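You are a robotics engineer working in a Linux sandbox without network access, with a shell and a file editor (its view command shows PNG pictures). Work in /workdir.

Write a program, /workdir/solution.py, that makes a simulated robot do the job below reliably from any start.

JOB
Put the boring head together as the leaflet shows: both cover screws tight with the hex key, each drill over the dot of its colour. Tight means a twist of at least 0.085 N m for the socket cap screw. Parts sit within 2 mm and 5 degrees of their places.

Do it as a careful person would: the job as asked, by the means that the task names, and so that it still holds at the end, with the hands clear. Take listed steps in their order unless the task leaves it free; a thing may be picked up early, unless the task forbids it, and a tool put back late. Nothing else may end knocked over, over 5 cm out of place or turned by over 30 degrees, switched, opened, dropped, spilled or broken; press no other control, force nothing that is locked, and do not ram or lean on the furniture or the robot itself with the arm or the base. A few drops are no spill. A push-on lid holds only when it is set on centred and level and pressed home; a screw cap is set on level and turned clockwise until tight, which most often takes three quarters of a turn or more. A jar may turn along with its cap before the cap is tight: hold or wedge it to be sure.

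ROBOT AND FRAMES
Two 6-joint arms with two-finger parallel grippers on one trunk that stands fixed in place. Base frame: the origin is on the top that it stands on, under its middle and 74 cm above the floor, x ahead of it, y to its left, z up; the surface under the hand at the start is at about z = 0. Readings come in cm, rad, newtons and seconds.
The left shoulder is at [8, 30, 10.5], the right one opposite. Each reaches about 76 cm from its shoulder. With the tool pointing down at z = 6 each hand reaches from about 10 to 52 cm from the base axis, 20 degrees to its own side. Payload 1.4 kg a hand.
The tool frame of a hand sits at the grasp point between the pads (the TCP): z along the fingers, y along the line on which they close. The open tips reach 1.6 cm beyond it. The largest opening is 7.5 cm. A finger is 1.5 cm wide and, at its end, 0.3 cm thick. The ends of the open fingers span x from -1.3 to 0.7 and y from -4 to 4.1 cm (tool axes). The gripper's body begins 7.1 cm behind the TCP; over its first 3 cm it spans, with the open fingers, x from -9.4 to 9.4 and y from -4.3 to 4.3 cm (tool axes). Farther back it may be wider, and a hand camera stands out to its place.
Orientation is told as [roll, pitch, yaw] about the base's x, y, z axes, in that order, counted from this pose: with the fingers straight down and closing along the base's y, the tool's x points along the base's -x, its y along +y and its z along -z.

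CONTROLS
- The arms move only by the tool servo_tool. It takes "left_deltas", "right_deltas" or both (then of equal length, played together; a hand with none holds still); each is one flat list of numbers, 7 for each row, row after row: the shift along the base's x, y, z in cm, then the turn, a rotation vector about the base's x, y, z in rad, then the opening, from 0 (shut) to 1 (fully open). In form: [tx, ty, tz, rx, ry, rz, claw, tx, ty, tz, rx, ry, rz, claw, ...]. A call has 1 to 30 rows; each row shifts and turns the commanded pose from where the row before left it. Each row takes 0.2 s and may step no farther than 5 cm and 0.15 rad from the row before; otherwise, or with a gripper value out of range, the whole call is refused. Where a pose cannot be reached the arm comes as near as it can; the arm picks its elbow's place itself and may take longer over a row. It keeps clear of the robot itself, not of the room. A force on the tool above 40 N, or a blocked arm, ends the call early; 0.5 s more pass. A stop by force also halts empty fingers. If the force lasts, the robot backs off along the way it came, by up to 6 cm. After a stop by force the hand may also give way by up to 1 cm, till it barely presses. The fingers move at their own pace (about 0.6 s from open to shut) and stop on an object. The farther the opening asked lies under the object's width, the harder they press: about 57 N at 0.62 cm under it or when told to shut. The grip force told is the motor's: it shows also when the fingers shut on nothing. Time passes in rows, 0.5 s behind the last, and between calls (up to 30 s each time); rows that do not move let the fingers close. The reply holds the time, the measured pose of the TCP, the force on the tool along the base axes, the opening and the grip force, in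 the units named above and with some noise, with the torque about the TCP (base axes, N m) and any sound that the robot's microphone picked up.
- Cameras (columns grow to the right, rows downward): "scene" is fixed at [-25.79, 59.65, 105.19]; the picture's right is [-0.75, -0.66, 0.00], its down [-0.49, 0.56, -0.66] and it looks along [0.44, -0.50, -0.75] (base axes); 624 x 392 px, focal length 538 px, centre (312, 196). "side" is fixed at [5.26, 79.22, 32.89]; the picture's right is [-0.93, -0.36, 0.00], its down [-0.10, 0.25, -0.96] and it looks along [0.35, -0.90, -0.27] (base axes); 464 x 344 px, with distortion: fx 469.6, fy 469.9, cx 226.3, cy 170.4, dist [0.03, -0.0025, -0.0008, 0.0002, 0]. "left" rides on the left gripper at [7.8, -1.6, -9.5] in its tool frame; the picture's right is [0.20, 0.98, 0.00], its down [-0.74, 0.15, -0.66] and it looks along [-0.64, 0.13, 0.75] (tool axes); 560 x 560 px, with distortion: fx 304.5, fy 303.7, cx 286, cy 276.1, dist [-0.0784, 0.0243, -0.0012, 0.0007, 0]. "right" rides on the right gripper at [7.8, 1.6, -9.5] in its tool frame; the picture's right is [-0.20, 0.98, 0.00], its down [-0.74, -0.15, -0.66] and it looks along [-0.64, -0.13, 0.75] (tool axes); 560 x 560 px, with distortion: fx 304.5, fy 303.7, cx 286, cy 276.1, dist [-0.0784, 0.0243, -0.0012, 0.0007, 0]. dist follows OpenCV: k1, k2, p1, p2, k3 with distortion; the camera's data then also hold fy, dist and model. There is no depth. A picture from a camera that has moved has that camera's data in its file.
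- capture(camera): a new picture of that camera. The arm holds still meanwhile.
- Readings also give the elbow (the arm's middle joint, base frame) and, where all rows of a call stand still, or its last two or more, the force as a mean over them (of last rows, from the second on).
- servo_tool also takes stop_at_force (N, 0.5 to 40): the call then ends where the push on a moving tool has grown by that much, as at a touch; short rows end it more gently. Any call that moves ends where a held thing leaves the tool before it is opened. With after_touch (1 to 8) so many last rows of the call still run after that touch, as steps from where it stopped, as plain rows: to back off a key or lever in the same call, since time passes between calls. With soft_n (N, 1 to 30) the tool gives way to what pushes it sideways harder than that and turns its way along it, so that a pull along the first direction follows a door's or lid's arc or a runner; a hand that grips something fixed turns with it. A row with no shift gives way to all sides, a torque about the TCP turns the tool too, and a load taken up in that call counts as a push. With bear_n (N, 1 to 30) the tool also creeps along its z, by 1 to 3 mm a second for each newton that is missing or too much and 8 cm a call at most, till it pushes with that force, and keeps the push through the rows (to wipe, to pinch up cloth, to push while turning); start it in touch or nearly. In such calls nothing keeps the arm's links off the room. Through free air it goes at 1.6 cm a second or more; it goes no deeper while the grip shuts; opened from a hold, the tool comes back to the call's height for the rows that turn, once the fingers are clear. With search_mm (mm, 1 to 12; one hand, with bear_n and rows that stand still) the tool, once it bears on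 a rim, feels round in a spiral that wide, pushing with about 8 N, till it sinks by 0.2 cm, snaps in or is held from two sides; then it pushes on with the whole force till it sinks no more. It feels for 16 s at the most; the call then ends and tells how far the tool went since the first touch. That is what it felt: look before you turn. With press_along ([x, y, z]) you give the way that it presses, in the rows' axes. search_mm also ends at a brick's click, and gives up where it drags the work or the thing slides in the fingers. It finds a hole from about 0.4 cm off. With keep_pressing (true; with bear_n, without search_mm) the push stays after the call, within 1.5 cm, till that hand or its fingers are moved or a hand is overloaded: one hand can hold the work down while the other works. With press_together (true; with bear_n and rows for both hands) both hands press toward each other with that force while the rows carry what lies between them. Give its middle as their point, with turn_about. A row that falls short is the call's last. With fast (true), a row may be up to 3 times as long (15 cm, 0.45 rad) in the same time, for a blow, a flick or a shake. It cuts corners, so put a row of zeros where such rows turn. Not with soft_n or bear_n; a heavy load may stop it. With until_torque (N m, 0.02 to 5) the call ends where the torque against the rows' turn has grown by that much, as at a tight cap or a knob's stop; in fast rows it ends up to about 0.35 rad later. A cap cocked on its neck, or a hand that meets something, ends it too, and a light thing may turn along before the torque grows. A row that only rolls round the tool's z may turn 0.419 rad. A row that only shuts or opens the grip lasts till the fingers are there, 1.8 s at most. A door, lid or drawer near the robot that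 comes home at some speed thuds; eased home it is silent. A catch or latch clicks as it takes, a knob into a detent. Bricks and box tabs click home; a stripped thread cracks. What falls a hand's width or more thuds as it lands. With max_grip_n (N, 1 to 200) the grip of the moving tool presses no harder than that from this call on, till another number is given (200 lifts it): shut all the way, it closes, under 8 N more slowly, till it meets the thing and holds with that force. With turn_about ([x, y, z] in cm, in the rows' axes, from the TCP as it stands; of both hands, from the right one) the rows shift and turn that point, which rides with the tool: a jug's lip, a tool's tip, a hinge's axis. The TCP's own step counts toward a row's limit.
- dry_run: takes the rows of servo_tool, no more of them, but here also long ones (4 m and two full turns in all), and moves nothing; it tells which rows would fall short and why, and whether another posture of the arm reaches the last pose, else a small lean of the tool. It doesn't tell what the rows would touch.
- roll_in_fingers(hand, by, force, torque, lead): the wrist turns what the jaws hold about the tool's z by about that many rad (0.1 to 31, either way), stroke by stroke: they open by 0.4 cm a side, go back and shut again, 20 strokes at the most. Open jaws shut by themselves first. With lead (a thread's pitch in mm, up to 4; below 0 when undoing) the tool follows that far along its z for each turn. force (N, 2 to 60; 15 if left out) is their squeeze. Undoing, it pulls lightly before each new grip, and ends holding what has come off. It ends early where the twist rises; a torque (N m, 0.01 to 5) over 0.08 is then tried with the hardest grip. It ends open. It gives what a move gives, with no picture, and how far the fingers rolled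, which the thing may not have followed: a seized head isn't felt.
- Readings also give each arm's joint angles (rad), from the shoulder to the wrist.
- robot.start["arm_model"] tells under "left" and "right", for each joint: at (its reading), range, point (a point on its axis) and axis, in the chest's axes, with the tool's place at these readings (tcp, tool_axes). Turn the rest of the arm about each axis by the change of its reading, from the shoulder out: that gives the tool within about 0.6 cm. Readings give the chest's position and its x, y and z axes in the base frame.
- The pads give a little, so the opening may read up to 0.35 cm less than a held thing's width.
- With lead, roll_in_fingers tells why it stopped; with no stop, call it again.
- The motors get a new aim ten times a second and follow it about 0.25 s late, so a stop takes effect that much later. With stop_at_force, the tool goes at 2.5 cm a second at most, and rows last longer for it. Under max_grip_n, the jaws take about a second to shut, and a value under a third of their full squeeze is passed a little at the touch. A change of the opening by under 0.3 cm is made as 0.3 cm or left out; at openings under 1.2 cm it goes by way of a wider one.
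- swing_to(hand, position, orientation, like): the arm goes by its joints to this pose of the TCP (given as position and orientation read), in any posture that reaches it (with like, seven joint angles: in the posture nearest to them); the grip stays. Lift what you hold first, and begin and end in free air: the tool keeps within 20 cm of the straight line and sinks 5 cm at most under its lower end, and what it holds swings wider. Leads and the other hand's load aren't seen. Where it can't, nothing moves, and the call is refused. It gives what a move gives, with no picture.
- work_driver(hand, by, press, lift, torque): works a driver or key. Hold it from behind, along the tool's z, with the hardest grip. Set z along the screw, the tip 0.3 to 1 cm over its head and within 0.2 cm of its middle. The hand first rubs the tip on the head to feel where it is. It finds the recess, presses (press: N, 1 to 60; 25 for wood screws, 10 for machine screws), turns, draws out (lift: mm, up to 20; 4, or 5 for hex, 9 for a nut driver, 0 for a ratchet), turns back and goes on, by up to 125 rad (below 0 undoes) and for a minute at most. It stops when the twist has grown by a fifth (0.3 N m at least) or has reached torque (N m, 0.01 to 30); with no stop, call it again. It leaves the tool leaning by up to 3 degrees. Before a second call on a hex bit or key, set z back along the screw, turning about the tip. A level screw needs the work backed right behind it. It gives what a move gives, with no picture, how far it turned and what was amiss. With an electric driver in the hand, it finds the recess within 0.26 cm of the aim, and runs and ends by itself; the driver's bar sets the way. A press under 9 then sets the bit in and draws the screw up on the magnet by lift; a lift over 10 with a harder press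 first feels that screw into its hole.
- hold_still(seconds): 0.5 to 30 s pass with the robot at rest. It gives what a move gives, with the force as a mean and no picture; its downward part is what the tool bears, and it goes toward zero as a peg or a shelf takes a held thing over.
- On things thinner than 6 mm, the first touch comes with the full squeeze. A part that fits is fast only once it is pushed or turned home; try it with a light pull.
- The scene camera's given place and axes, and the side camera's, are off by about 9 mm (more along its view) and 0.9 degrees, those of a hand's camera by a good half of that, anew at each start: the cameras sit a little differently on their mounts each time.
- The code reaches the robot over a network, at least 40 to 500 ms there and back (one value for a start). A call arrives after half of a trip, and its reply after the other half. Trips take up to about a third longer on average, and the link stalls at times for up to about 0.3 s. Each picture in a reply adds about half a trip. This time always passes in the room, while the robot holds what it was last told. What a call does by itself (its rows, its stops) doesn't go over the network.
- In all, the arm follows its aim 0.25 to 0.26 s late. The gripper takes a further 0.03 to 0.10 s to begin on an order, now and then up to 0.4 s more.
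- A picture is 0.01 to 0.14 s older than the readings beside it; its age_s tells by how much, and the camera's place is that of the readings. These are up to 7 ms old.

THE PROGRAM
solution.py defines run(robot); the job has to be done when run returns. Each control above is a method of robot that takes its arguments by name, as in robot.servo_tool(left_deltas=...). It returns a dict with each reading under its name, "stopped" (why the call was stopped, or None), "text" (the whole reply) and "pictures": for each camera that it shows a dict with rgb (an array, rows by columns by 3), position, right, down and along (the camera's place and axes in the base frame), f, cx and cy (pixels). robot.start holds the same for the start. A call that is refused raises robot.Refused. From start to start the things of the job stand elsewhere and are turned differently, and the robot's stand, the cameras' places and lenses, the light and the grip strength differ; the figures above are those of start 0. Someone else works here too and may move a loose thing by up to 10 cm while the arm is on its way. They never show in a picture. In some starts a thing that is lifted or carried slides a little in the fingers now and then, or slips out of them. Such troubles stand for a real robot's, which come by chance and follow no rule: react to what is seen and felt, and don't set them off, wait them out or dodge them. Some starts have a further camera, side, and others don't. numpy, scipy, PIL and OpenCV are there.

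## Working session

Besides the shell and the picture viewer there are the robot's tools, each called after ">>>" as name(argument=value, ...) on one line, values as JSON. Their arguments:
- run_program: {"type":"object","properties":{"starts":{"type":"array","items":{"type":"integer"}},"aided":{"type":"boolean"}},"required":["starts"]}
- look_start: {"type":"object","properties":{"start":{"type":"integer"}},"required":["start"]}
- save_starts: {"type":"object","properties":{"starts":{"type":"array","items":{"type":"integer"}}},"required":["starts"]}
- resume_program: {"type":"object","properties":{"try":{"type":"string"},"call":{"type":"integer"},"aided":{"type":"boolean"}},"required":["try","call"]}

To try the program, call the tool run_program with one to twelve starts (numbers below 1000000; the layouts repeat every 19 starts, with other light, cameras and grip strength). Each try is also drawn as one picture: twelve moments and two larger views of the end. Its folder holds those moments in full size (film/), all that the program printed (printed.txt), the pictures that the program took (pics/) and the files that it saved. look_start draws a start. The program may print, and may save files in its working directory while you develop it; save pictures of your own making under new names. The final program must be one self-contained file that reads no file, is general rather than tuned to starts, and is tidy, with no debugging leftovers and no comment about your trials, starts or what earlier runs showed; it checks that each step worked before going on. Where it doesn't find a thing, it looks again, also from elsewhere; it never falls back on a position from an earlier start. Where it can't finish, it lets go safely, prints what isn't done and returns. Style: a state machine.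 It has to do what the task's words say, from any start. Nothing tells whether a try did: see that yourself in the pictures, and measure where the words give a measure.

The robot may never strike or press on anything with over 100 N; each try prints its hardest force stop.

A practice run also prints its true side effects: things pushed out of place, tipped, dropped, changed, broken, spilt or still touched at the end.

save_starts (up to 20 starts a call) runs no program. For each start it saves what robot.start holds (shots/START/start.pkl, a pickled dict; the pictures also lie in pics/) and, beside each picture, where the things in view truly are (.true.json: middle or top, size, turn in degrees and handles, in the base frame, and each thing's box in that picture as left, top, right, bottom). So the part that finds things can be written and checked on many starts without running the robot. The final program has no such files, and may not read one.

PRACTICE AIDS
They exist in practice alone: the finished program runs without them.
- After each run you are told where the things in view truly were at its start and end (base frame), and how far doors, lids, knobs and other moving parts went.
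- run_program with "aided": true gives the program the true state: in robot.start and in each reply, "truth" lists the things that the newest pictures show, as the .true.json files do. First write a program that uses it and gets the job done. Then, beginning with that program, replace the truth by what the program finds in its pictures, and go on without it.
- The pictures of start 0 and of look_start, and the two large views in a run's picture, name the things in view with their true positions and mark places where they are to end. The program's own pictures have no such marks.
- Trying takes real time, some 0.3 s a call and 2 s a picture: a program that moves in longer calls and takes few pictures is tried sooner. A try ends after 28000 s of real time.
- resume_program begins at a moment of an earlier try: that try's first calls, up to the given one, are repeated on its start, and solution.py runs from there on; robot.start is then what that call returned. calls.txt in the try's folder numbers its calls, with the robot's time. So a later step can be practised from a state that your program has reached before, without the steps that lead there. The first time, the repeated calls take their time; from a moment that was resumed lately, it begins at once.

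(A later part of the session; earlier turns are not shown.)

```bash
cd /workdir; cat src/f_planning.py; cat src/b_arm.py
```

```text
# ---------------------------------------------------------------------------
# Planning: ways through the room, and grasps that serve at both ends of a carry
# ---------------------------------------------------------------------------

BERTH = 2.0             # kept from everything on the way, where the two ends allow it
JOINT_RESERVE = 0.07
CARRY_COST = 2.5


def clearance(room, hand, joints, balls, limit=BERTH):
    """How far, up to a limit, the hand and its wrist stay from everything in the room, for rows of joint angles."""
    tools, small = hand.calibration.tool(joints), balls[:, 3] < 1
    large = np.concatenate([apply(tools, balls[~small, :3]), apply(hand.calibration.wrist(joints), WRIST_BALLS[:, :3])], -2)
    radii = np.r_[balls[~small, 3], WRIST_BALLS[:, 3]]
    return np.minimum((room.distance(apply(tools, balls[small, :3]), limit + 0.5) - balls[small, 3]).min(-1),
                      (room.distance(large, limit + radii.max()) - radii).min(-1))


def sweep(joints):
    """How far the hand has gone at each point of a path of joint angles."""
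    corners = apply(forward(joints), [(0, 0, 2), (8, 0, -10), (-9, 0, -6)])
    return np.r_[0, np.cumsum(norm(np.diff(corners, axis=0)).max(1))]


def densify(corners, spacing=0.8):
    legs = [np.linspace(a, b, math.ceil(sweep(np.linspace(a, b, 5))[-1] / spacing) + 1)[1:] for a, b in zip(corners, corners[1:])]
    return np.vstack([corners[0]] + legs)


def raised(joints, height):
    """Joint angles with the tool higher up, leaning outward as far as the arm needs for it."""
    T = shift(z=height) @ forward(joints)
    outward = apply(rz(joints[0]), (0, -1, 0))
    options = inverse(twisted(T, np.linspace(0, 0.6, 13)[:, None] * np.r_[0, 0, 0, outward], T[:3, 3]))
    good = np.flatnonzero(joint_margin(options) > min(JOINT_RESERVE, joint_margin(joints) - 1e-6))
    return options[good[0]] if len(good) else joints - (0, height / 45, 0, 0, 0, 0)


def find_route(room, hand, goal):
    """A path of joint angles from where the hand is to a goal, as short as a good berth allows."""
    start, balls = hand.aim, hand.balls()
    ends = clearance(room, hand, np.array([start, goal]), balls)
    heights = (0, 2, 4, 7, 11)
    options = [[start, raised(start, a), raised(goal, b), goal] for a in heights for b in heights]
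    options += [[start, raised(start, a), raised((start + goal) / 2, b), raised(goal, a), goal] for a in heights[1:] for b in (8, 14, 20)]
    random = np.random.default_rng(0)
    for _ in range(60):
        via = raised((start + goal) / 2, 8) + random.normal(0, 0.3, 6)
        options.append([start, raised(start, random.choice(heights)), via.clip(JOINTS_LOW + 0.1, JOINTS_HIGH - 0.1),
                        raised(goal, random.choice(heights)), goal])
    best, best_cost = None, math.inf
    for k, corners in enumerate(options):
        if best is not None and k >= len(options) - 60 and best_cost < 1.5 * sweep(best)[-1]:
            break
        if sweep(np.array(corners))[-1] > best_cost:
            continue
        path = densify(corners)
        gone = sweep(path)
        if gone[-1] < best_cost:
            clear = clearance(room, hand, path, balls)
            wanted = np.minimum(BERTH, np.minimum(ends[0] + 0.35 * gone, ends[1] + 0.35 * (gone[-1] - gone)))
            cost = gone[-1] + 25 * np.maximum(wanted - clear, 0).sum()
            if cost < best_cost and (clear > np.minimum(wanted - 0.25, wanted / 2)).all():
                best, best_cost = path, cost
    if best is None:
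        raise Trouble(f"the {hand.name} hand finds no clear way")
    return best


@dataclass(eq=False)
class Grasp:
    """A hand with a grip, and the poses in the tool frame that a part may have in it."""
    hand: Hand
    grip: Grip
    holds: np.ndarray
    is_made: bool = False       # the part is in the fingers already, so they have room around it

    def costs(self, room, kind, poses, least=0.02):
        """The cost of taking or leaving a part with each hold at each pose; infinite where the arm can't or the hand would touch."""
        hand, tools = self.hand, poses @ inv(self.holds)[:, None]
        joints = hand.calibration.joints(shift(z=np.linspace(0, 3.2, 3))[:, None, None] @ tools)
        margin = (joint_margin(joints) + np.linspace(0, 0.06, 3)[:, None, None]).min(0)     # higher up, the tool may lean
        balls = hand.balls(self.grip.opening)
        lowest = (apply(tools, balls[::5, :3])[..., 2] - balls[::5, 3]).min(-1)
        good = (margin > 0.03 + least / 3) & (tools[..., 2, 2] < -0.3) & (lowest > least)
        costs = np.full(margin.shape, np.inf)
        if good.any():
            joints, room = joints[:, good], room if self.is_made else Shape(room.solids + kind.shape.placed(poses[0]))
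            clear = clearance(room, hand, joints[0], balls, 0.6)
            clear[clear > least] = np.minimum(clear[clear > least], clearance(room, hand, joints[1:, clear > least], balls, 0.6).min(0))
            cost = (np.interp(margin[good], (0.0, 0.1, 0.3), (4, 1, 0)) + 3 * np.maximum(0.5 - clear, 0) + angle(tools[good][:, :3, 2], -UP) ** 2
                    + 0.3 * joints[0, :, 4] ** 2 + 0.1 * joints[0, :, 5] ** 2)
            costs[good] = np.where(clear > least, cost, np.inf)
        return costs


@dataclass(eq=False)
class Station:
    """The poses that a part may have at a place, and a function from a grasp to its costs there by hold and pose."""
    place: Place
    poses: np.ndarray
    costs: Callable


@dataclass(eq=False)
class Carry:
    """A hand takes a part at one pose and leaves it at a place, with the part's pose in the tool frame in between."""
    hand: Hand = None
    grip: Grip = None
    hold: np.ndarray = None
    take: np.ndarray = None
    put: Place = None
    cost: float = math.inf


def cost_of(chain):
    return sum(carry.cost for carry in chain)


class Planner:
    """Plans the carries of a part, which lies on the bench or is in a hand. With whim, it tries other holds than the best."""

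    def __init__(self, room, hands, part, stopovers, whim=0.0):
        self.room, self.kind, self.whim = room, part.kind, whim
        self.grasps = [Grasp(hand, grip, grip.holds) for grip in part.kind.grips for hand in hands]
        self.stopovers = [self.station(place) for place in stopovers]
        self.start = self.station(Place(part.pose))
        for hand in hands:
            if hand.held is part:
                self.grasps.append(Grasp(hand, hand.grip, part.pose[None], is_made=True))
                self.start = Station(None, np.eye(4)[None], lambda grasp: np.array([[0 if grasp is self.grasps[-1] else np.inf]]))

    def station(self, place):
        poses = self.kind.spins(place.pose)

        def costs(grasp):
            plain = grasp.costs(self.room, self.kind, poses, -0.07 if grasp.is_made else 0.02)
            return plain + self.whim * np.random.default_rng(round(100 * self.whim)).random(plain.shape)

        return Station(place, poses, cache(costs))

    def carry(self, start, end):
        best = Carry()
        for grasp in self.grasps:
            if grasp.grip.cost + CARRY_COST < best.cost and np.isfinite(start.costs(grasp)).any():
                first, second = start.costs(grasp), end.costs(grasp)
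                totals = first.min(1) + second.min(1) + grasp.grip.cost + CARRY_COST
                k = totals.argmin()
                if totals[k] < best.cost:
                    best = Carry(grasp.hand, grasp.grip, grasp.holds[k], start.poses[first[k].argmin()],
                                 end.place.moved_to(end.poses[second[k].argmin()]), totals[k])
        return best

    def to(self, goal):
        """The cheapest chain of carries to a station, by way of one or two stopovers if that is better."""
        best = [self.carry(self.start, goal)]
        if cost_of(best) > 2 * CARRY_COST + 1:
            inward = [(stop, self.carry(self.start, stop)) for stop in self.stopovers]
            inward = [(stop, carry) for stop, carry in inward if carry.cost < math.inf]
            best = min([best] + [[carry, self.carry(stop, goal)] for stop, carry in inward], key=cost_of)
            if inward and cost_of(best) > 3 * CARRY_COST + 6:
                outward = [(stop, self.carry(stop, goal)) for stop in self.stopovers]
                best = min([best] + [[first, self.carry(a, b), last] for a, first in inward for b, last in outward if last.cost < math.inf],
                           key=cost_of)
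        return best

    def aside(self):
        """The cheapest carry to any stopover."""
        return [min([Carry()] + [self.carry(self.start, stop) for stop in self.stopovers], key=lambda carry: carry.cost)]


@dataclass(eq=False)
class Push:
    """A hand with shut fingers goes down to a pose beside a part and moves on from there along a level way."""
    hand: Hand = None
    start: np.ndarray = None
    way: np.ndarray = None
    cost: float = math.inf


def plan_push(room, hands, part, whim):
    """The push that takes a part, which no grip can get at, to where there is most room around it."""
    things, random = Shape([solid for solid in room.solids if solid[2].max() < 30]), np.random.default_rng(round(100 * whim))
    skin, lengths, best = apply(part.pose, part.kind.shape.skin), np.arange(0, 5.1, 0.5), Push()
    low, high = skin[:, 2].min(), min(skin[:, 2].max(), skin[:, 2].min() + 2.5)
    turns = (rz(np.arange(0, 2 * math.pi, math.pi / 4))[:, None] @ ry(np.array([-0.45, 0, 0.45]))).reshape(-1, 4, 4) @ DOWN @ shift(z=-1.6)
    for along in rz(np.arange(0, 2 * math.pi, math.pi / 8)):
        ways = lengths[:, None] * along[:3, 0]
        gaps = things.distance(skin + ways[:, None], 2.5).min(1)
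        gains = gaps - 0.05 * lengths - 0.1 * abs(part.middle[0] + ways[:, 0] + 4)
        gains[(lengths < 1.5) | (np.minimum.accumulate(gaps) < min(gaps[0], 0) - 0.1)] = -np.inf
        way, cost = ways[gains.argmax()], whim * random.random() - 3 * gains.max()
        if cost < best.cost:
            local = (skin - part.middle) @ along[:3, :3]
            behind = part.middle + along[:3, 0] * (local[abs(local[:, 1]) < 0.8, 0].min() - 0.9)
            tools = (shift(*behind[:2], low + (high - low) * np.array([0.2, 0.4, 0.7]))[:, None] @ turns).reshape(-1, 4, 4)
            for hand in hands:
                grasp = Grasp(hand, SHUT, inv(tools) @ part.pose)
                costs = cost + np.mean([grasp.costs(room, part.kind, T[None])[:, 0] for T in shift_by(ways[:gains.argmax() + 1]) @ part.pose], 0)
                costs += tools[:, 2, 3] - tools[:, 2, 3].min()
                if costs.min() < best.cost:
                    best = Push(hand, tools[costs.argmin()], way + 0.5 * along[:3, 0], costs.min())
    return best


# ---------------------------------------------------------------------------
# The arms: kinematics in the frame of the first joint, and their errors
# ---------------------------------------------------------------------------

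SHOULDERS = {"left": shift(6.0, 30.0, 10.51), "right": shift(6.0, -30.0, 10.51)}
SHOULDER_OFFSET, UPPER_ARM, FOREARM, FOREARM_BEND, WRIST_LINK = 2.0, 26.4, 25.23, 0.24, 7.4
WRIST_IN_TOOL = np.array([-4.4, 0.0, -16.62])
JOINTS_LOW = np.array([-2.5, -1.536, 0.45, -1.536, -1.536, -2.059])
JOINTS_HIGH = np.array([2.5, 2.059, 3.054, 1.536, 1.536, 2.059])
DOWN = ry(math.pi)


def wrist_frame(q):
    upper = q[..., 1]
    fore = upper + q[..., 2] - FOREARM_BEND
    pitch = upper + q[..., 2] + q[..., 3] - math.pi
    out = SHOULDER_OFFSET + UPPER_ARM * np.sin(upper) + FOREARM * np.sin(fore) - WRIST_LINK * np.sin(pitch)
    up = UPPER_ARM * np.cos(upper) + FOREARM * np.cos(fore) - WRIST_LINK * np.cos(pitch)
    return rz(q[..., 0]) @ shift(out, 0, up) @ ry(pitch)


def forward(q):
    return wrist_frame(q) @ rx(q[..., 4]) @ rz(q[..., 5]) @ DOWN @ shift_by(-WRIST_IN_TOOL)


def inverse(T):
    """The joint angles for tool poses. Out of reach, the elbow comes out straight, beyond its range."""
    wrist = apply(T, WRIST_IN_TOOL)
    azimuth = np.arctan2(wrist[..., 1], wrist[..., 0])
    M = rz(-azimuth) @ T @ DOWN
    pitch = np.arctan2(M[..., 0, 2], M[..., 2, 2])
    out = norm(wrist[..., :2]) - SHOULDER_OFFSET + WRIST_LINK * np.sin(pitch)
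    up = wrist[..., 2] + WRIST_LINK * np.cos(pitch)
    elbow = np.arccos(np.clip((out ** 2 + up ** 2 - UPPER_ARM ** 2 - FOREARM ** 2) / (2 * UPPER_ARM * FOREARM), -1, 1))
    upper = np.arctan2(out, up) - np.arctan2(FOREARM * np.sin(elbow), UPPER_ARM + FOREARM * np.cos(elbow))
    elbow = elbow + FOREARM_BEND
    return np.stack([azimuth, upper, elbow, pitch + math.pi - upper - elbow,
                     -np.arcsin(np.clip(M[..., 1, 2], -1, 1)), np.arctan2(M[..., 1, 0], M[..., 1, 1])], -1)


def body_gap(q):
    """How far the gripper and its camera stay from where the arm would stop to spare its own foot, its upper arm and the other arm."""
    points = apply(forward(q), [(-2.8, 0, -4.6), (7.9, 0, -11.5)])
    to_foot = norm(points - points[..., 2:].clip(-10.5, -4.6) * UP) - (14.0, 7.6)
    to_other = norm(abs(points[..., :2]) - abs(SHOULDERS["left"] - SHOULDERS["right"])[:2, 3]) - 19.0
    points = apply(ry(-q[..., 1]) @ shift(-SHOULDER_OFFSET) @ rz(-q[..., 0]), points)
    to_arm = norm(points - points[..., 2:].clip(-2.4, UPPER_ARM) * UP) - (9.6, 6.7)
    return np.min([to_foot, to_other, to_arm], 0).min(-1)


def joint_margin(q):
    """About how far, in rad, the arm is from the end of its reach."""
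    return np.minimum(np.minimum(q - JOINTS_LOW, JOINTS_HIGH - q).min(-1), 0.03 + body_gap(q) / 20)


class Calibration:
    """Where a tool truly is in the kit's frame for the joint angles read, learnt from the pictures of its camera."""

    BASE, TOOL, OFFSET, GAIN, SAG, PLAY = (slice(6 * k, 6 * k + 6) for k in range(6))
    SPREAD = np.r_[2.0, 2.0, 1.0, 0.02, 0.02, 0.03, [0.15] * 3, [0.01] * 3, 0.02, 0.03, 0.03, 0.05, 0.05, 0.05,
                   [0.012] * 6, [0.01] * 6, [0.002] * 6]
    MIDDLE = np.array([0.0, 0.5, 1.5, 0.9, 0.0, 0.0])
    UNEXPLAINED = 0.0012

    def __init__(self, shoulder, mount):
        self.shoulder, self.mount = shoulder, mount
        self.values, self.covariance = np.zeros(36), np.diag(self.SPREAD ** 2)
        self.sights = []
        self.last_joints, self.last_error = np.zeros(6), np.zeros(6)

    def joint_error(self, q, ways, values):
        """Offsets, gains, bending under the arm's weight, and play, which goes by the ways the joints last moved."""
        upper, fore, pitch = np.moveaxis(np.cumsum(q[..., 1:4], -1), -1, 0)
        levers = np.stack([np.sin(upper), np.sin(fore - FOREARM_BEND), np.sin(pitch)], -1)
        sag = values[..., self.SAG] * levers[..., [0, 1, 2, 1, 2, 2]]
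        bends = np.stack([0 * sag[..., 0], sag[..., :3].sum(-1), sag[..., 3:5].sum(-1), sag[..., 5]] + [0 * sag[..., 0]] * 2, -1)
        return values[..., self.OFFSET] + values[..., self.GAIN] * (q - self.MIDDLE) + bends + values[..., self.PLAY] * ways

    def local_error(self, q):
        return self.last_error * np.exp(-((q - self.last_joints) ** 2).sum(-1, keepdims=True) / 0.5 ** 2)

    def ends(self, values):
        base, tool = values[..., self.BASE], values[..., self.TOOL]
        return self.shoulder @ shift_by(base[..., :3]) @ turn_by(base[..., 3:]), shift_by(tool[..., :3]) @ turn_by(tool[..., 3:])

    def tool(self, q, ways=0.0):
        base, tip = self.ends(self.values)
        return base @ forward(q + self.joint_error(q, ways, self.values) + self.local_error(q)) @ tip

    def wrist(self, q):
        return self.ends(self.values)[0] @ wrist_frame(q + self.joint_error(q, 0.0, self.values))

    def joints(self, T, ways=0.0):
        """The joint angles to be read with the tool at T."""
        base, tip = self.ends(self.values)
        q = true = inverse(inv(base) @ T @ inv(tip))
        for _ in range(3):
            q = true - self.joint_error(q, ways, self.values) - self.local_error(q)
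        return q

    def cameras(self, q, ways):
        """The camera poses for rows of joint angles, and their Jacobians by the values."""
        values = (self.values + np.vstack([np.zeros(36), np.eye(36) * 1e-4]))[:, None]
        base, tip = self.ends(values)
        poses = base @ forward(q + self.joint_error(q, ways, values)) @ tip @ self.mount
        return poses[0], difference(poses[1:], poses[0]).transpose(1, 2, 0) / 1e-4

    def scatter(self, J):
        by_joints = J[..., self.OFFSET] * self.UNEXPLAINED
        return by_joints @ np.swapaxes(by_joints, -1, -2) + spreads(0.02, 0.0005) ** 2

    def uncertainty(self, q, ways):
        J = self.cameras(q[None], ways[None])[1][0]
        return J @ self.covariance @ J.T + self.scatter(J)

    def learn(self, q, ways, camera, covariance):
        self.sights.append((q, ways, camera, covariance))
        joints, ways, seen, noise = (np.array(column) for column in zip(*self.sights))
        for _ in range(3 if len(self.sights) < 5 else 2):
            poses, J = self.cameras(joints, ways)
            gaps = difference(seen, poses)
            weights = inv(noise + self.scatter(J))
            if len(self.sights) >= 5:
                weights /= np.maximum(1, np.einsum("ni,nij,nj->n", gaps, weights, gaps) / 15)[:, None, None]
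            weighted = np.swapaxes(J, 1, 2) @ weights
            self.covariance = inv((weighted @ J).sum(0) + np.diag(self.SPREAD ** -2))
            step = self.covariance @ (np.einsum("nij,nj->i", weighted, gaps) - self.values / self.SPREAD ** 2)
            self.values = self.values + step
        by_joints = J[-1][:, self.OFFSET]
        self.last_joints = q
        self.last_error = np.linalg.solve(by_joints.T @ inv(covariance) @ by_joints + np.eye(6) / 0.003 ** 2,
                                          by_joints.T @ inv(covariance) @ (gaps[-1] - J[-1] @ step))
```

```bash
cd /workdir; cat src/g_bench.py
```

```text
# ---------------------------------------------------------------------------
# The bench: what is known of the things on it, kept up to date from every picture
# ---------------------------------------------------------------------------

SEARCH_X, SEARCH_Y = (-28.0, 24.0), (-54.0, 52.0)
PARKED = {"left": np.array([1.15, -0.1, 1.75, 1.1, 0.0, 0.0]), "right": np.array([-1.15, -0.1, 1.75, 1.1, 0.0, 0.0])}
LOOKOUTS = ((13, 17, 0.0), (20, 20, 0.25), (29, 19, 0.35), (27, 15, 0.0), (38, 15, 0.25), (46, 15, 0.45))   # reach, height and lean of the tool


def is_searched(places):
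    """Whether places lie on the part of the table around the mat, and not behind the leaflet."""
    x, y = places[..., 0], places[..., 1]
    return (x > SEARCH_X[0]) & (x < np.where(abs(y) < 24, 17, SEARCH_X[1])) & (y > SEARCH_Y[0]) & (y < SEARCH_Y[1])


def locate_kit(data):
    """The kit's frame in the base frame, from a picture of a fixed camera, or None."""
    picture, kit, cell, materials = Picture(data), kit_shape(HOUSING, np.eye(4)), 0.5, (MAT, WOOD, GREEN)
    ground = np.moveaxis(np.mgrid[-25:100:cell, -90:90:cell, 1.5:2], 0, -1)[:, :, 0]
    pixels = picture.project(ground)
    seen = np.dstack([(picture.rate(pixels, m) > 0.3) & picture.shows(pixels, 0) for m in materials]).astype(np.float32)
    plan = np.moveaxis(np.mgrid[-24:24:cell, -50:50:cell, -999:-998], 0, -1)[:, :, 0]
    expected = kit.materials[kit.cast(1000 * UP, unit(plan.reshape(-1, 3)))[1]].reshape(plan.shape[:2])
    template = np.dstack([np.where(expected == m, 3.0 if m == GREEN else 1.0, -0.7) for m in materials]).astype(np.float32)
    middle, best = (plan.shape[1] / 2, plan.shape[0] / 2), (-math.inf, None)
    for yaw in np.arange(-0.45, 0.46, 0.05):
        turned = cv2.warpAffine(template, cv2.getRotationMatrix2D(middle, math.degrees(yaw), 1), plan.shape[1::-1])
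        _, score, _, (col, row) = cv2.minMaxLoc(cv2.matchTemplate(seen, turned, cv2.TM_CCORR))
        best = max(best, (score, shift(*(ground[row, col] - plan[0, 0])[:2]) @ rz(yaw)), key=lambda pair: pair[0])
    T = best[1]
    fit = fit_edges(kit, T, spreads((1, 1, 0.6), (0.01, 0.01, 0.03)), T[:3, 3], picture, COVER.shape.placed(T @ COVER_STRIPS), (5, 3, 2, 1))
    return shift(*fit.pose[:2, 3]) @ rz(yaw_of(fit.pose)) if fit.support > 0.3 else None


def leaning(socket, axis):
    """The pose of the key as it stands loosely in a socket, along an axis."""
    return socket.pose @ shift(z=socket.depth / 2) @ turn_onto(UP, axis) @ shift(z=-socket.depth / 2)


def at_rest(kind, T, spread, housing):
    """The poses of rest that a part near the pose T may be in, the nearest first, and the twists about its middle by which it may differ from them."""
    tilt, heading, middle = tilt_of(T), heading_of(T), apply(T, kind.middle)
    for seat in housing.seats[kind]:
        gap = difference(T, kind.aligned(seat.pose, T))
        if norm(gap[:2]) < 0.4 and -0.8 < gap[2] < seat.depth - 0.2 and norm(gap[3:]) < 0.15:
            return [shift(z=gap[2]) @ kind.aligned(seat.pose, T)], spreads((0.05, 0.05, 0.2), 0.015)
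    for socket in kind.sockets:
        if kind is KEY and tilt < 0.45 and norm(socket.pose[:3, 3] - T[:3, 3]) < 1.0:
            freedom = spreads(0.02, (0.05, 0.05, 0.15))
            freedom[:3] += np.cross(freedom[3:].T, kind.middle - UP * socket.depth / 2).T
            axes = [T[:3, 2], UP, *(rz(np.arange(0, 2 * math.pi, math.pi / 4)) @ ry(KEY_PLAY / socket.depth))[:, :3, 2]]
            return [leaning(socket, axis) @ rz(yaw_of(turn_onto(T[:3, 2], UP) @ T)) for axis in axes], freedom
        if kind.is_round and tilt < 0.2 and norm(apply(socket.pose, kind.middle) - middle) < 0.45:
            return [socket.pose], spreads((0.08, 0.08, 0.03), 0.025)
    for level in (0, MAT_TOP):
        rest = kind.nearest_rest(T, level)
        if kind is not COVER and kind.turn_between(rest, T) < 0.2 and abs(apply(rest, kind.middle)[2] - middle[2]) < 0.3:
            give = 4 if kind is KEY else 1
            return [rest], spreads((spread, spread, 0.02 * give), (0.01 * give, 0.01 * give, 0.6 * spread), rz(heading))
    return [T], spreads((spread, spread, 0.15), (0.02, 0.02, 0.08) if kind is COVER else (0.1, 0.12, 0.2), rz(heading))


def fit_resting(kind, T, spread, housing, picture, others, sigmas):
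    (guesses, freedom), fits = at_rest(kind, T, spread, housing), []
    for guess in guesses:
        fits.append(fit_edges(kind.shape, guess, freedom, apply(guess, kind.middle), picture, others, sigmas))
        if fits[0].support > 0.75 or fits[0].count < 12:
            break
    return max(fits, key=lambda fit: fit.found * fit.support)


class Spotter:
    """Finds parts in a picture where the known things don't explain its colours."""

    def __init__(self, picture, housing, fixtures, parts):
        self.picture, self.housing, self.known = picture, housing, fixtures + parts
        self.tops = Shape([solid for solid in self.known if not solid[0] and solid[3] != UNKNOWN])
        backdrop = picture.likelihood[[MAT, WOOD, WHITE]].max(0) + 0.03
        self.evidence = {m: np.log((picture.likelihood[m] + 0.03) / backdrop).clip(-0.4 if m in (STEEL, HOLE) else -1.5, 1.5)
                         for m in (BRASS, RED, BLACK, YELLOW, STEEL, HOLE)}
        self.free = np.ones(picture.sight.shape, np.uint8)
        for solid in fixtures:
            if solid[3] == WOOD and solid[2].max() < BACKDROP_SIZE:
                self.paint(Shape([solid]).outline, 0)
                self.paint(Shape([solid]).outline * (1, 1, 0) + UP * (solid[1][2, 3] + solid[2][2]), 1, 0)
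        self.cover_up([solid for solid in self.known if solid[3] not in (MAT, WOOD, UNKNOWN)])
        self.free[picture.sight < FAR] = 0

    def paint(self, points, value, rim=4):
        points = points[apply(inv(self.picture.pose), points)[:, 2] > 1]
        if len(points):
            hull = cv2.convexHull(np.rint(self.picture.project(points)).astype(np.int32))
            cv2.fillConvexPoly(self.free, hull, value)
            cv2.polylines(self.free, [hull], True, 0, max(rim, 1))

    def cover_up(self, solids):
        for solid in solids:
            self.paint(Shape([solid]).outline, 0)

    def blobs(self, mask, least, most):
        """The middles and masks of the unexplained patches on the bench whose area is within limits, the largest first."""
        mask = cv2.morphologyEx(mask.astype(np.uint8) * self.free, cv2.MORPH_CLOSE, np.ones((3, 3)))
        _, labels, stats, centres = cv2.connectedComponentsWithStats(mask)
        places = self.picture.on_plane(centres[1:], 3.5)
        distances = norm(places - self.picture.eye)
        areas = stats[1:, cv2.CC_STAT_AREA] * (distances / self.picture.f) ** 2
        good = (areas > least) & (areas < most) & (distances < 55) & is_searched(places)
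        return [(centres[k + 1], labels == k + 1) for k in np.argsort(-areas * good)[:12] if good[k]]

    def resting(self, kind, pixel):
        """The poses on a top in which a part would show its colour at a pixel."""
        for tilt in kind.tilts:
            upright = kind.resting(tilt, 0, (0, 0, 0))
            place = self.picture.on_plane(pixel, apply(upright, kind.mark)[2] + MAT_TOP)
            for level in set(self.tops.heights(place + 0.7 * np.vstack([np.eye(3)[:2], -np.eye(3)[:2]])).round(1)):
                for heading in kind.headings(tilt, 16 if kind.is_round else 40):
                    mark = apply(rz(heading) @ upright, kind.mark)
                    yield shift_by(self.picture.on_plane(pixel, mark[2] + level) - mark) @ rz(heading) @ upright
        for socket in kind.sockets * (kind is KEY):
            axis = self.picture.on_plane(pixel, apply(socket.pose, kind.mark)[2]) - socket.pose[:3, 3]
            if angle(axis, UP) < 0.45:
                for T in (socket.pose, leaning(socket, axis)):
                    yield from T @ rz(np.arange(0, math.pi, math.pi / 12))

    def propped(self, kind, pixel):
        """The same for a part that leans on something: turned any way, and as far back as there is room for it."""
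        known, eye, ray = Shape(self.known), self.picture.eye, self.picture.rays([pixel])
        depths = known.cast(eye, ray)[0] - np.arange(0, 7, 0.25)
        turns = rz(np.arange(0, 2 * math.pi, math.pi / 8))[:, None] @ ry(np.arange(0.35, 3, 0.35))
        spins = rz(np.array([0] if kind.is_round else [0, math.pi / 2]))[:, None, None]
        poses = shift_by(eye + depths[:, None] * ray) @ (turns @ spins).reshape(-1, 1, 4, 4) @ shift_by(-kind.mark)
        has_room = known.distance(apply(poses, kind.shape.skin), 0.2).min(-1) > -0.08
        return [row[free.argmax()] for row, free in zip(poses, has_room) if free.any() and depths[0] < 36]

    def rate(self, kind, T, play):
        """How much of the picture a part explains at the best of a few small shifts, and that pose.

        It is 0 unless the part shows its colour and what is around it doesn't.
        """
        picture, shape = self.picture, Shape(kind.shape.placed(T))
        pixels = picture.project(apply(T, kind.shape.outline))
        if picture.shows(pixels, FAR / 2).mean() < 0.8:
            return 0.0, T
        spacing = max(1.2, math.sqrt(np.prod(np.ptp(pixels, axis=0)) / 400))
        low, high = pixels.min(0) - 4 * spacing, pixels.max(0) + 4 * spacing
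        grid = np.moveaxis(np.mgrid[low[0]:high[0]:spacing, low[1]:high[1]:spacing], 0, -1)
        materials = shape.materials[shape.cast(picture.eye, picture.rays(grid.reshape(-1, 2)))[1]].reshape(grid.shape[:2])
        inside = (materials != UNKNOWN).astype(np.uint8)
        around = grid[cv2.dilate(inside, np.ones((7, 7))) > cv2.dilate(inside, np.ones((3, 3)))]
        grid, materials = grid[inside > 0], materials[inside > 0]
        shifts = np.mgrid[-3:4, -3:4, 0:1].reshape(3, -1).T * play / 3
        moves = picture.project(apply(T, kind.middle) + shifts) - picture.project(apply(T, kind.middle))
        votes = np.zeros((len(moves), len(grid)))
        for material in set(materials):
            where = picture.index(grid[materials == material] + moves[:, None])
            votes[:, materials == material] = self.evidence[material][where] * self.free[where]
        best, where = votes.sum(1).argmax(), picture.index(around + moves[votes.sum(1).argmax()])
        shown = votes[best, materials == kind.colour].sum() > 0.45 * (materials == kind.colour).sum()
        alone = (self.evidence[kind.colour][where] > 0.3)[self.free[where] > 0].sum() < 0.2 * self.free[where].sum()
        return shown * alone * votes[best].sum() * spacing ** 2, shift_by(shifts[best]) @ T

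    def confirm(self, rated, spread):
        """The part whose edges and colours fit best, out of rows of score, pose and kind; or None."""
        best, best_merit = None, 0
        top = sorted(rated, key=lambda row: -row[0])[:4]
        for score, T, kind in top:
            if score > 0.75 * top[0][0] > 0:
                fit = fit_resting(kind, T, spread, self.housing, self.picture, self.known, (3, 1.5, 1))
                merit = fit.support * score * (1.15 if abs(tilt_of(fit.pose) - kind.tilts[0]) < 0.3 else 1)
                has_room = spread < 0.2 or kind is KEY or Shape(self.known).distance(apply(fit.pose, kind.shape.outline), 1).min() > -0.25
                is_clear = fit.is_good and fit.count >= 20 and fit.support > (0.68 if kind.colour == BLACK else 0.58)     # shadows are black too
                if is_clear and fit.strain < 4 and has_room and is_searched(apply(fit.pose, kind.middle)) and merit > best_merit:
                    best, best_merit = Part(kind, fit.pose), merit
        return best and self.accept(best)

    def accept(self, part):
        part.update(part.pose, norm(part.middle - self.picture.eye), self.housing)
        self.known = self.known + part.solids
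        self.cover_up(part.solids)
        return part

    def find_cover(self):
        """Tries the places where the cover may have been let go of, and large patches of bare metal."""
        picture, seat, fits = self.picture, self.housing.seats[COVER][0], []
        guesses = [COVER_STRIPS, seat.pose, shift(z=seat.depth) @ seat.pose]
        is_metal = picture.likelihood[[STEEL, WHITE]].max(0) > 0.1 + picture.likelihood[[MAT, WOOD]].max(0)
        ground = picture.on_plane(np.moveaxis(np.indices(is_metal.shape)[::-1], 0, -1), 2.5)
        for _, patch in self.blobs(is_metal & is_searched(ground), 15, 250)[:3]:
            middle, sides, turn = cv2.minAreaRect(ground[patch][:, :2].astype(np.float32))
            guesses.append(shift(*middle, 1.7) @ rz(math.radians(turn + 90 * (sides[0] > sides[1]))))
        for T in guesses:
            middle = apply(T, COVER.middle)
            freedom = np.c_[spreads((1, 2.5, 0.3), (0.05, 0.25, 0.08), T), np.r_[2.5 * unit(picture.eye - middle), 0, 0, 0]]
            for start in (T, fit_colours(COVER.shape, T, freedom, middle, picture, self.known)):
                fits.append(fit_edges(COVER.shape, start, freedom / 3, middle, picture, self.known, (6, 3, 1.5, 1)))
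        fits = [fit for fit in fits if fit.count > 120 and fit.support > 0.68
                and Shape(self.known).distance(apply(fit.pose, COVER.shape.outline), 1).min() > -0.4]
        return fits and self.accept(Part(COVER, max(fits, key=lambda fit: fit.found * fit.support ** 2).pose))

    def parts(self, missed):
        """The parts that show anew. For the kinds that are missed, it also tries the poses that only a fall leads to."""
        found = [self.find_cover()] if COVER in missed else []
        found += [self.confirm([(*self.rate(kind, socket.pose, 0.15), kind)], 0.1) for kind in KINDS if kind.is_round for socket in kind.sockets
                  if norm(socket.pose[:3, 3] - self.picture.eye) < 50
                  and abs(Shape(self.known).distance(apply(socket.pose, kind.middle + UP * 0.7), 1)) > 0.5]
        for colour in (BRASS, YELLOW, RED, BLACK):
            for pixel, patch in self.blobs((self.evidence[colour] > 0.9) & (self.picture.likelihood[colour] > 0.15), 0.25, 30):
                for guesses, kinds in ((self.resting, KINDS), (self.propped, missed)):
                    if self.free[patch].mean() > 0.5:
                        found.append(self.confirm([(*self.rate(kind, T, 0.3 * kind.grips[0].width + 0.2), kind) for kind in kinds
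                                                   if kind.colour == colour for T in guesses(kind, pixel)], 0.25))
        return [part for part in found if part]


class Bench:
    def __init__(self, robot, kit_in_base):
        self.hands = [Hand(robot, name, kit_in_base) for name in ("left", "right")]
        self.surroundings = LEAFLET + Shape(ROBOT_FEET).placed(inv(kit_in_base))
        self.housing = Housing()
        self.parts = [Part(COVER, COVER_STRIPS)]
        self.midway = inv(kit_in_base)[1, 3]    # the y between the two arms
        self.redness = np.zeros(len(DOTS))
        self.surveyed = False
        self.empty_grasps = []      # where the fingers have shut on nothing
        self.sample = Picture(robot.start["pictures"]["left"])      # stands for pictures that are not taken yet
        self.sample.pose = self.hands[0].calibration.mount
        hide_behind_gripper(self.sample, FULL_OPENING)
        self.cells = np.mgrid[SEARCH_X[0]:SEARCH_X[1]:2, SEARCH_Y[0]:SEARCH_Y[1]:2].reshape(2, -1).T
        self.cells = np.c_[self.cells, Shape(BOARD.solids + HOUSING.solids + self.solids()).heights(self.cells) + 0.4]
        self.unseen = np.zeros(len(self.cells))     # how much it is worth to look at each cell
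        self.suspect_everywhere()

    @property
    def fixtures(self):
        return BOARD.solids + self.housing.solids + self.surroundings

    @property
    def holder(self):
        return next((hand for hand in self.hands if hand.held), None)

    @property
    def unread_dots(self):
        return (abs(self.redness) < 1.0) | ((self.redness > 0).sum() != RED_DRILL.count)

    def loose(self, kind):
        return [part for part in self.parts if part.kind is kind and not part.seat]

    def seated(self, seat):
        return next((part for part in self.parts if part.seat is seat), None)

    def lacks(self, kind):
        parts = self.parts + [hand.held for hand in self.hands if hand.held]
        return sum(part.kind is kind for part in parts) < kind.count

    def is_fast(self, part):
        """Whether a seated part is kept in its place by its thread or by later parts."""
        later = {SPINDLE: COVER, COVER: SCREW}.get(part.kind)
        return part.tight or (part.seat and any(other.kind is later and other.seat for other in self.parts))

    def in_the_way(self, kind, place):
        """The loose parts that lie where a part has to go down into a place."""
        points = apply(shift(z=np.linspace(0, place.depth + 1, 5)) @ place.pose, kind.shape.outline)
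        return [part for part in self.parts if not part.seat and Shape(part.solids).distance(points, 1).min() < 0.15]

    def solids(self, without=()):
        return [solid for part in self.parts if part not in without for solid in part.solids]

    def room(self, without=()):
        """Everything that a hand has to keep off. Loose parts get a skin, as they tip over at a touch."""
        solids = self.fixtures + ([] if self.surveyed else [box((-20, 17), (-45, 45), (0, 10.5), UNKNOWN)])
        for part in self.parts:
            if part not in without:
                solids += [(is_round, frame, size + (0 if part.seat else 0.25), material)
                           for is_round, frame, size, material in part.solids if size.min() > 0.02]
        return Shape(solids)

    def stopovers(self, part):
        """Places at which a part can be left for a while: free sockets, and free spots of the mat."""
        kind, others = part.kind, Shape(self.solids([part]))
        for socket in kind.sockets:
            if others.distance(socket.pose[:3, 3] + UP * 1.5, 1) > 0.9:
                for yaw in np.arange(0, math.pi, math.pi / 6) if kind is KEY else (0,):
                    yield Place(socket.pose @ rz(yaw), socket.depth)
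        for spot, space in self.free_spots(part, self.midway + np.array([-16, -8, 0, 8, 16])):
            for tilt in kind.stopover_tilts * (space > (2.5 if kind.is_round else 5)):
                for heading in kind.headings(tilt, 8):
                    yield Place(kind.resting(tilt, heading, spot))

    def free_spots(self, part, ys):
        """For each y, a spot near it on the near half of the mat that has room for a part, and how much room that is."""
        spots = np.mgrid[MAT_X[0] + 3:0, MAT_Y[0] + 3:MAT_Y[1] - 3, 2:3].reshape(3, -1).T
        things = Shape([solid for solid in self.room([part]).solids if solid[2].max() < 30])
        space = things.distance(spots, 8)
        for y in ys:
            best = (np.minimum(space, 4.5 if part.kind.is_round else 8) - 0.15 * abs(spots[:, 1] - y)).argmax()
            yield (*spots[best, :2], MAT_TOP), float(space[best])

    def travel(self, hand, goal):
        """Takes a hand to joint angles by a clear way, after parking the other one."""
        for other in self.hands:
            if other is not hand:
                self.park(other)
        self.follow(hand, find_route(self.room(), hand, goal))

    def park(self, hand):
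        if abs(hand.joints - PARKED[hand.name]).max() > 0.15:
            self.follow(hand, find_route(self.room(), hand, PARKED[hand.name]))

    def follow(self, hand, path):
        """The last stretch is a call of its own where it leads close to things: it starts from where the arm truly got."""
        gone = sweep(path)
        tight = clearance(self.room(), hand, path[-1:], hand.balls())[0] < BERTH
        for leg in np.split(path[1:], [np.searchsorted(gone[1:], gone[-1] - 3.5)] if tight else []):
            if len(leg) and hand.drive(leg):
                raise Trouble(f"the {hand.name} hand met something on its way")

    def look(self, hand, is_touching=False):
        """Takes a picture and finds the camera's pose from the kit. An arm that touches something bends, so nothing is learnt from it."""
        picture, calibration = hand.capture(), hand.calibration
        expected = picture.pose = hand.pose @ calibration.mount
        covariance = calibration.uncertainty(hand.joints, hand.ways) + is_touching * spreads(0.05, 0.003) ** 2
        doubt = math.sqrt(np.trace(covariance[3:, 3:])) * picture.f
        built_in = [part for part in self.parts if self.is_fast(part) and part.kind is not SCREW]
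        head = Shape(HOUSING.solids + [solid for part in built_in for solid in part.kind.shape.placed(part.seat.offset)])
        kit, others = kit_shape(head, self.housing.pose), self.surroundings + self.solids(built_in)
        if hand.held:
            others += hand.held.kind.shape.placed(hand.pose @ hand.held.pose)
        if doubt > 6:
            T = fit_colours(kit, np.eye(4), np.linalg.cholesky(covariance), picture.eye, picture, others)
            picture.pose = inv(T) @ picture.pose

        def fit_camera(shape, hiding=()):
            return fit_edges(shape, np.eye(4), 2.5 * np.linalg.cholesky(covariance), picture.eye, picture, others + list(hiding),
                             (6, 3, 2, 1) if doubt > 2 else (2.5, 1.5, 1))

        fit = fit_camera(kit)
        if doubt <= 6 and self.surveyed:
            pose = self.find_housing(picture, head, fit_camera(BOARD, head.placed(self.housing.pose)), others)
            if abs(apply(pose, DOTS) - apply(self.housing.pose, DOTS)).max() > 0.05:
                slid = fit_camera(kit_shape(head, pose))
                if slid.support > fit.support + 0.016:
                    fit = slid
                    self.move_housing(pose)
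        picture.trusted = doubt < 4 and fit.count <= 200
        if fit.support > 0.55 and fit.count > (300 if doubt > 6 else 60):
            picture.pose, picture.trusted = inv(fit.pose) @ picture.pose, True
            if not is_touching:
                calibration.learn(hand.joints, hand.ways, picture.pose, fit.covariance)
        else:
            picture.pose = expected
        return picture

    def find_housing(self, picture, head, board, others):
        """The pose of the head, as far as it is built, given the board's fit to a picture. Where it doesn't show well, its pose as it was."""
        eye, others, guess = picture.eye, BOARD.placed(board.pose) + others, board.pose @ self.housing.pose
        slides = self.housing.slides(eye)
        freedom = np.c_[slides, np.linalg.cholesky(board.covariance)]
        fit = fit_edges(head, guess, freedom, eye, picture, others, (8, 4, 2, 1))
        if fit.is_bad and fit.count > 150:
            guess = fit_colours(head, guess, 12 * slides, eye, picture, BOARD.solids)
            fit = fit_edges(head, guess, freedom, eye, picture, BOARD.solids, (8, 4, 2, 1))
        if fit.count < 150 or fit.support < 0.6 or np.trace(fit.doubts[:3, :3]) > 0.24 ** 2:
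            return self.housing.pose
        pose = twisted(inv(board.pose) @ guess, slides @ fit.amounts[:3], eye)
        return shift(*pose[:2, 3]) @ rz(yaw_of(pose))

    def move_housing(self, pose):
        for part in self.parts:
            if part.seat:
                part.pose = pose @ inv(self.housing.pose) @ part.pose
        self.housing.pose = pose

    def take_stock(self, picture, in_hand=()):
        """Follows the parts that a picture should show, forgets those that are gone and adds new ones."""
        if not picture.trusted:
            return
        fixtures, doubted = self.fixtures + list(in_hand), {}
        for part in [part for part in self.parts if not self.is_fast(part)]:
            distance = norm(part.middle - picture.eye)
            fit = fit_resting(part.kind, part.pose, 0.4, self.housing, picture, fixtures + self.solids([part]), (4, 2, 1))
            if part.seat:
                part.doubts = part.doubts + 1 if fit.is_bad and distance < 25 else part.doubts * (not fit.is_good)
                if part.doubts >= 3:
                    part.seat, doubted[part] = None, False
            elif fit.is_good and distance < max(part.seen_from * 1.1, 20):
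                part.update(fit.pose, distance, self.housing)
            elif fit.count >= 20 and not fit.is_good:
                doubted[part] = fit.is_bad and distance < 40
        sure = [solid for part in self.parts if part not in doubted for solid in part.solids]
        missed = [kind for kind in KINDS if (self.surveyed and self.lacks(kind)) or any(part.kind is kind for part in doubted)]
        for found in Spotter(picture, self.housing, fixtures, sure).parts(missed):
            same = [part for part in doubted if part.kind.colour == found.kind.colour and norm(part.middle - found.middle) < 2.2]
            is_real = sum(norm(place - found.middle) < 0.7 for place in self.empty_grasps) < 2
            if is_real and all(doubted[part] or found.seen_from < 1.3 * part.seen_from for part in same):
                doubted.update((part, True) for part in same)
                self.parts.append(found)
        for part in [part for part, gone in doubted.items() if gone]:
            self.parts.remove(part)
            self.suspect(part.middle)
        scene = Shape(fixtures + self.solids())
        clear = self.in_sight(picture, scene, self.cells)
        framed = picture.shows(picture.project(self.cells), FAR / 2)
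        self.unseen *= 1 - np.where(clear, 0.85, 0.3 * framed) * self.view_quality(picture, self.cells)
        clear = self.dots_in_sight(picture, scene)
        pixels = picture.project(apply(self.housing.pose, DOTS[clear]))
        self.redness[clear] += picture.rate(pixels, RED) - picture.rate(pixels, BLACK)

    def suspect(self, place):
        """Makes the cells around a place worth a look again, as a part has got away from there."""
        self.unseen = np.maximum(self.unseen, 3 * np.exp(-norm(self.cells[:, :2] - place[:2]) / 7) * is_searched(self.cells))

    def suspect_everywhere(self):
        off_mat = np.maximum(abs(self.cells[:, :2] - (0, np.mean(MAT_Y))) - (MAT_X[1], np.ptp(MAT_Y) / 2), 0)
        self.unseen = np.maximum(self.unseen, np.exp(-norm(off_mat) / 4) * is_searched(self.cells) * np.where(self.cells[:, 2] > 1.5, 0.4, 1))

    @staticmethod
    def in_sight(picture, scene, points):
        distance = norm(points - picture.eye)
        return picture.shows(picture.project(points), distance) & (scene.cast(picture.eye, unit(points - picture.eye))[0] > distance - 0.1)

    def dots_in_sight(self, picture, scene):
        dots = apply(self.housing.pose, DOTS)
        return self.in_sight(picture, scene, dots) & (unit(picture.eye - dots)[:, 0] < -0.25) & (norm(picture.eye - dots) < 45)

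    @staticmethod
    def view_quality(picture, points):
        toward = picture.eye - points
        return np.interp(norm(toward), (35, 55), (1, 0)) * np.interp(unit(toward)[:, 2], (0.35, 0.6), (0, 1))

    def worth_for_search(self, picture):
        return self.unseen @ (self.view_quality(picture, self.cells) * picture.shows(picture.project(self.cells), FAR / 2))

    def worth_for_dots(self, picture):
        return (self.dots_in_sight(picture, Shape(self.solids())) & self.unread_dots).sum()

    def worth_for_check(self, picture):
        middles = np.array([part.middle for part in self.parts if not self.is_fast(part)])
        return np.interp(norm(middles - picture.eye), (23, 26), (1, 0)) @ picture.shows(picture.project(middles), FAR / 2)

    def best_lookout(self, hands, worth):
        """The hand and the joint angles of the view that is worth most, for the least travel."""
        room, views = self.room(), []
        poses = np.array([rz(azimuth) @ shift(reach, 0, height - 10.5) @ ry(-lean) @ rz(roll) @ DOWN for reach, height, lean in LOOKOUTS
                          for azimuth in np.arange(-1.2, 1.21, 0.3) for roll in (-0.7, 0, 0.7)])
        for hand in hands:
            joints = inverse(poses)
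            joints = joints[(joint_margin(joints) > JOINT_RESERVE) & (clearance(room, hand, joints, hand.balls()) >= BERTH - 0.2)]
            for q, T in zip(joints, hand.calibration.tool(joints)):
                self.sample.pose, travel = T @ hand.calibration.mount, abs(q - hand.joints).max()
                views.append((worth(self.sample) * (travel > 0.2) / (3 + travel), hand, q))
        return max(views, key=lambda view: view[0])[1:]
```

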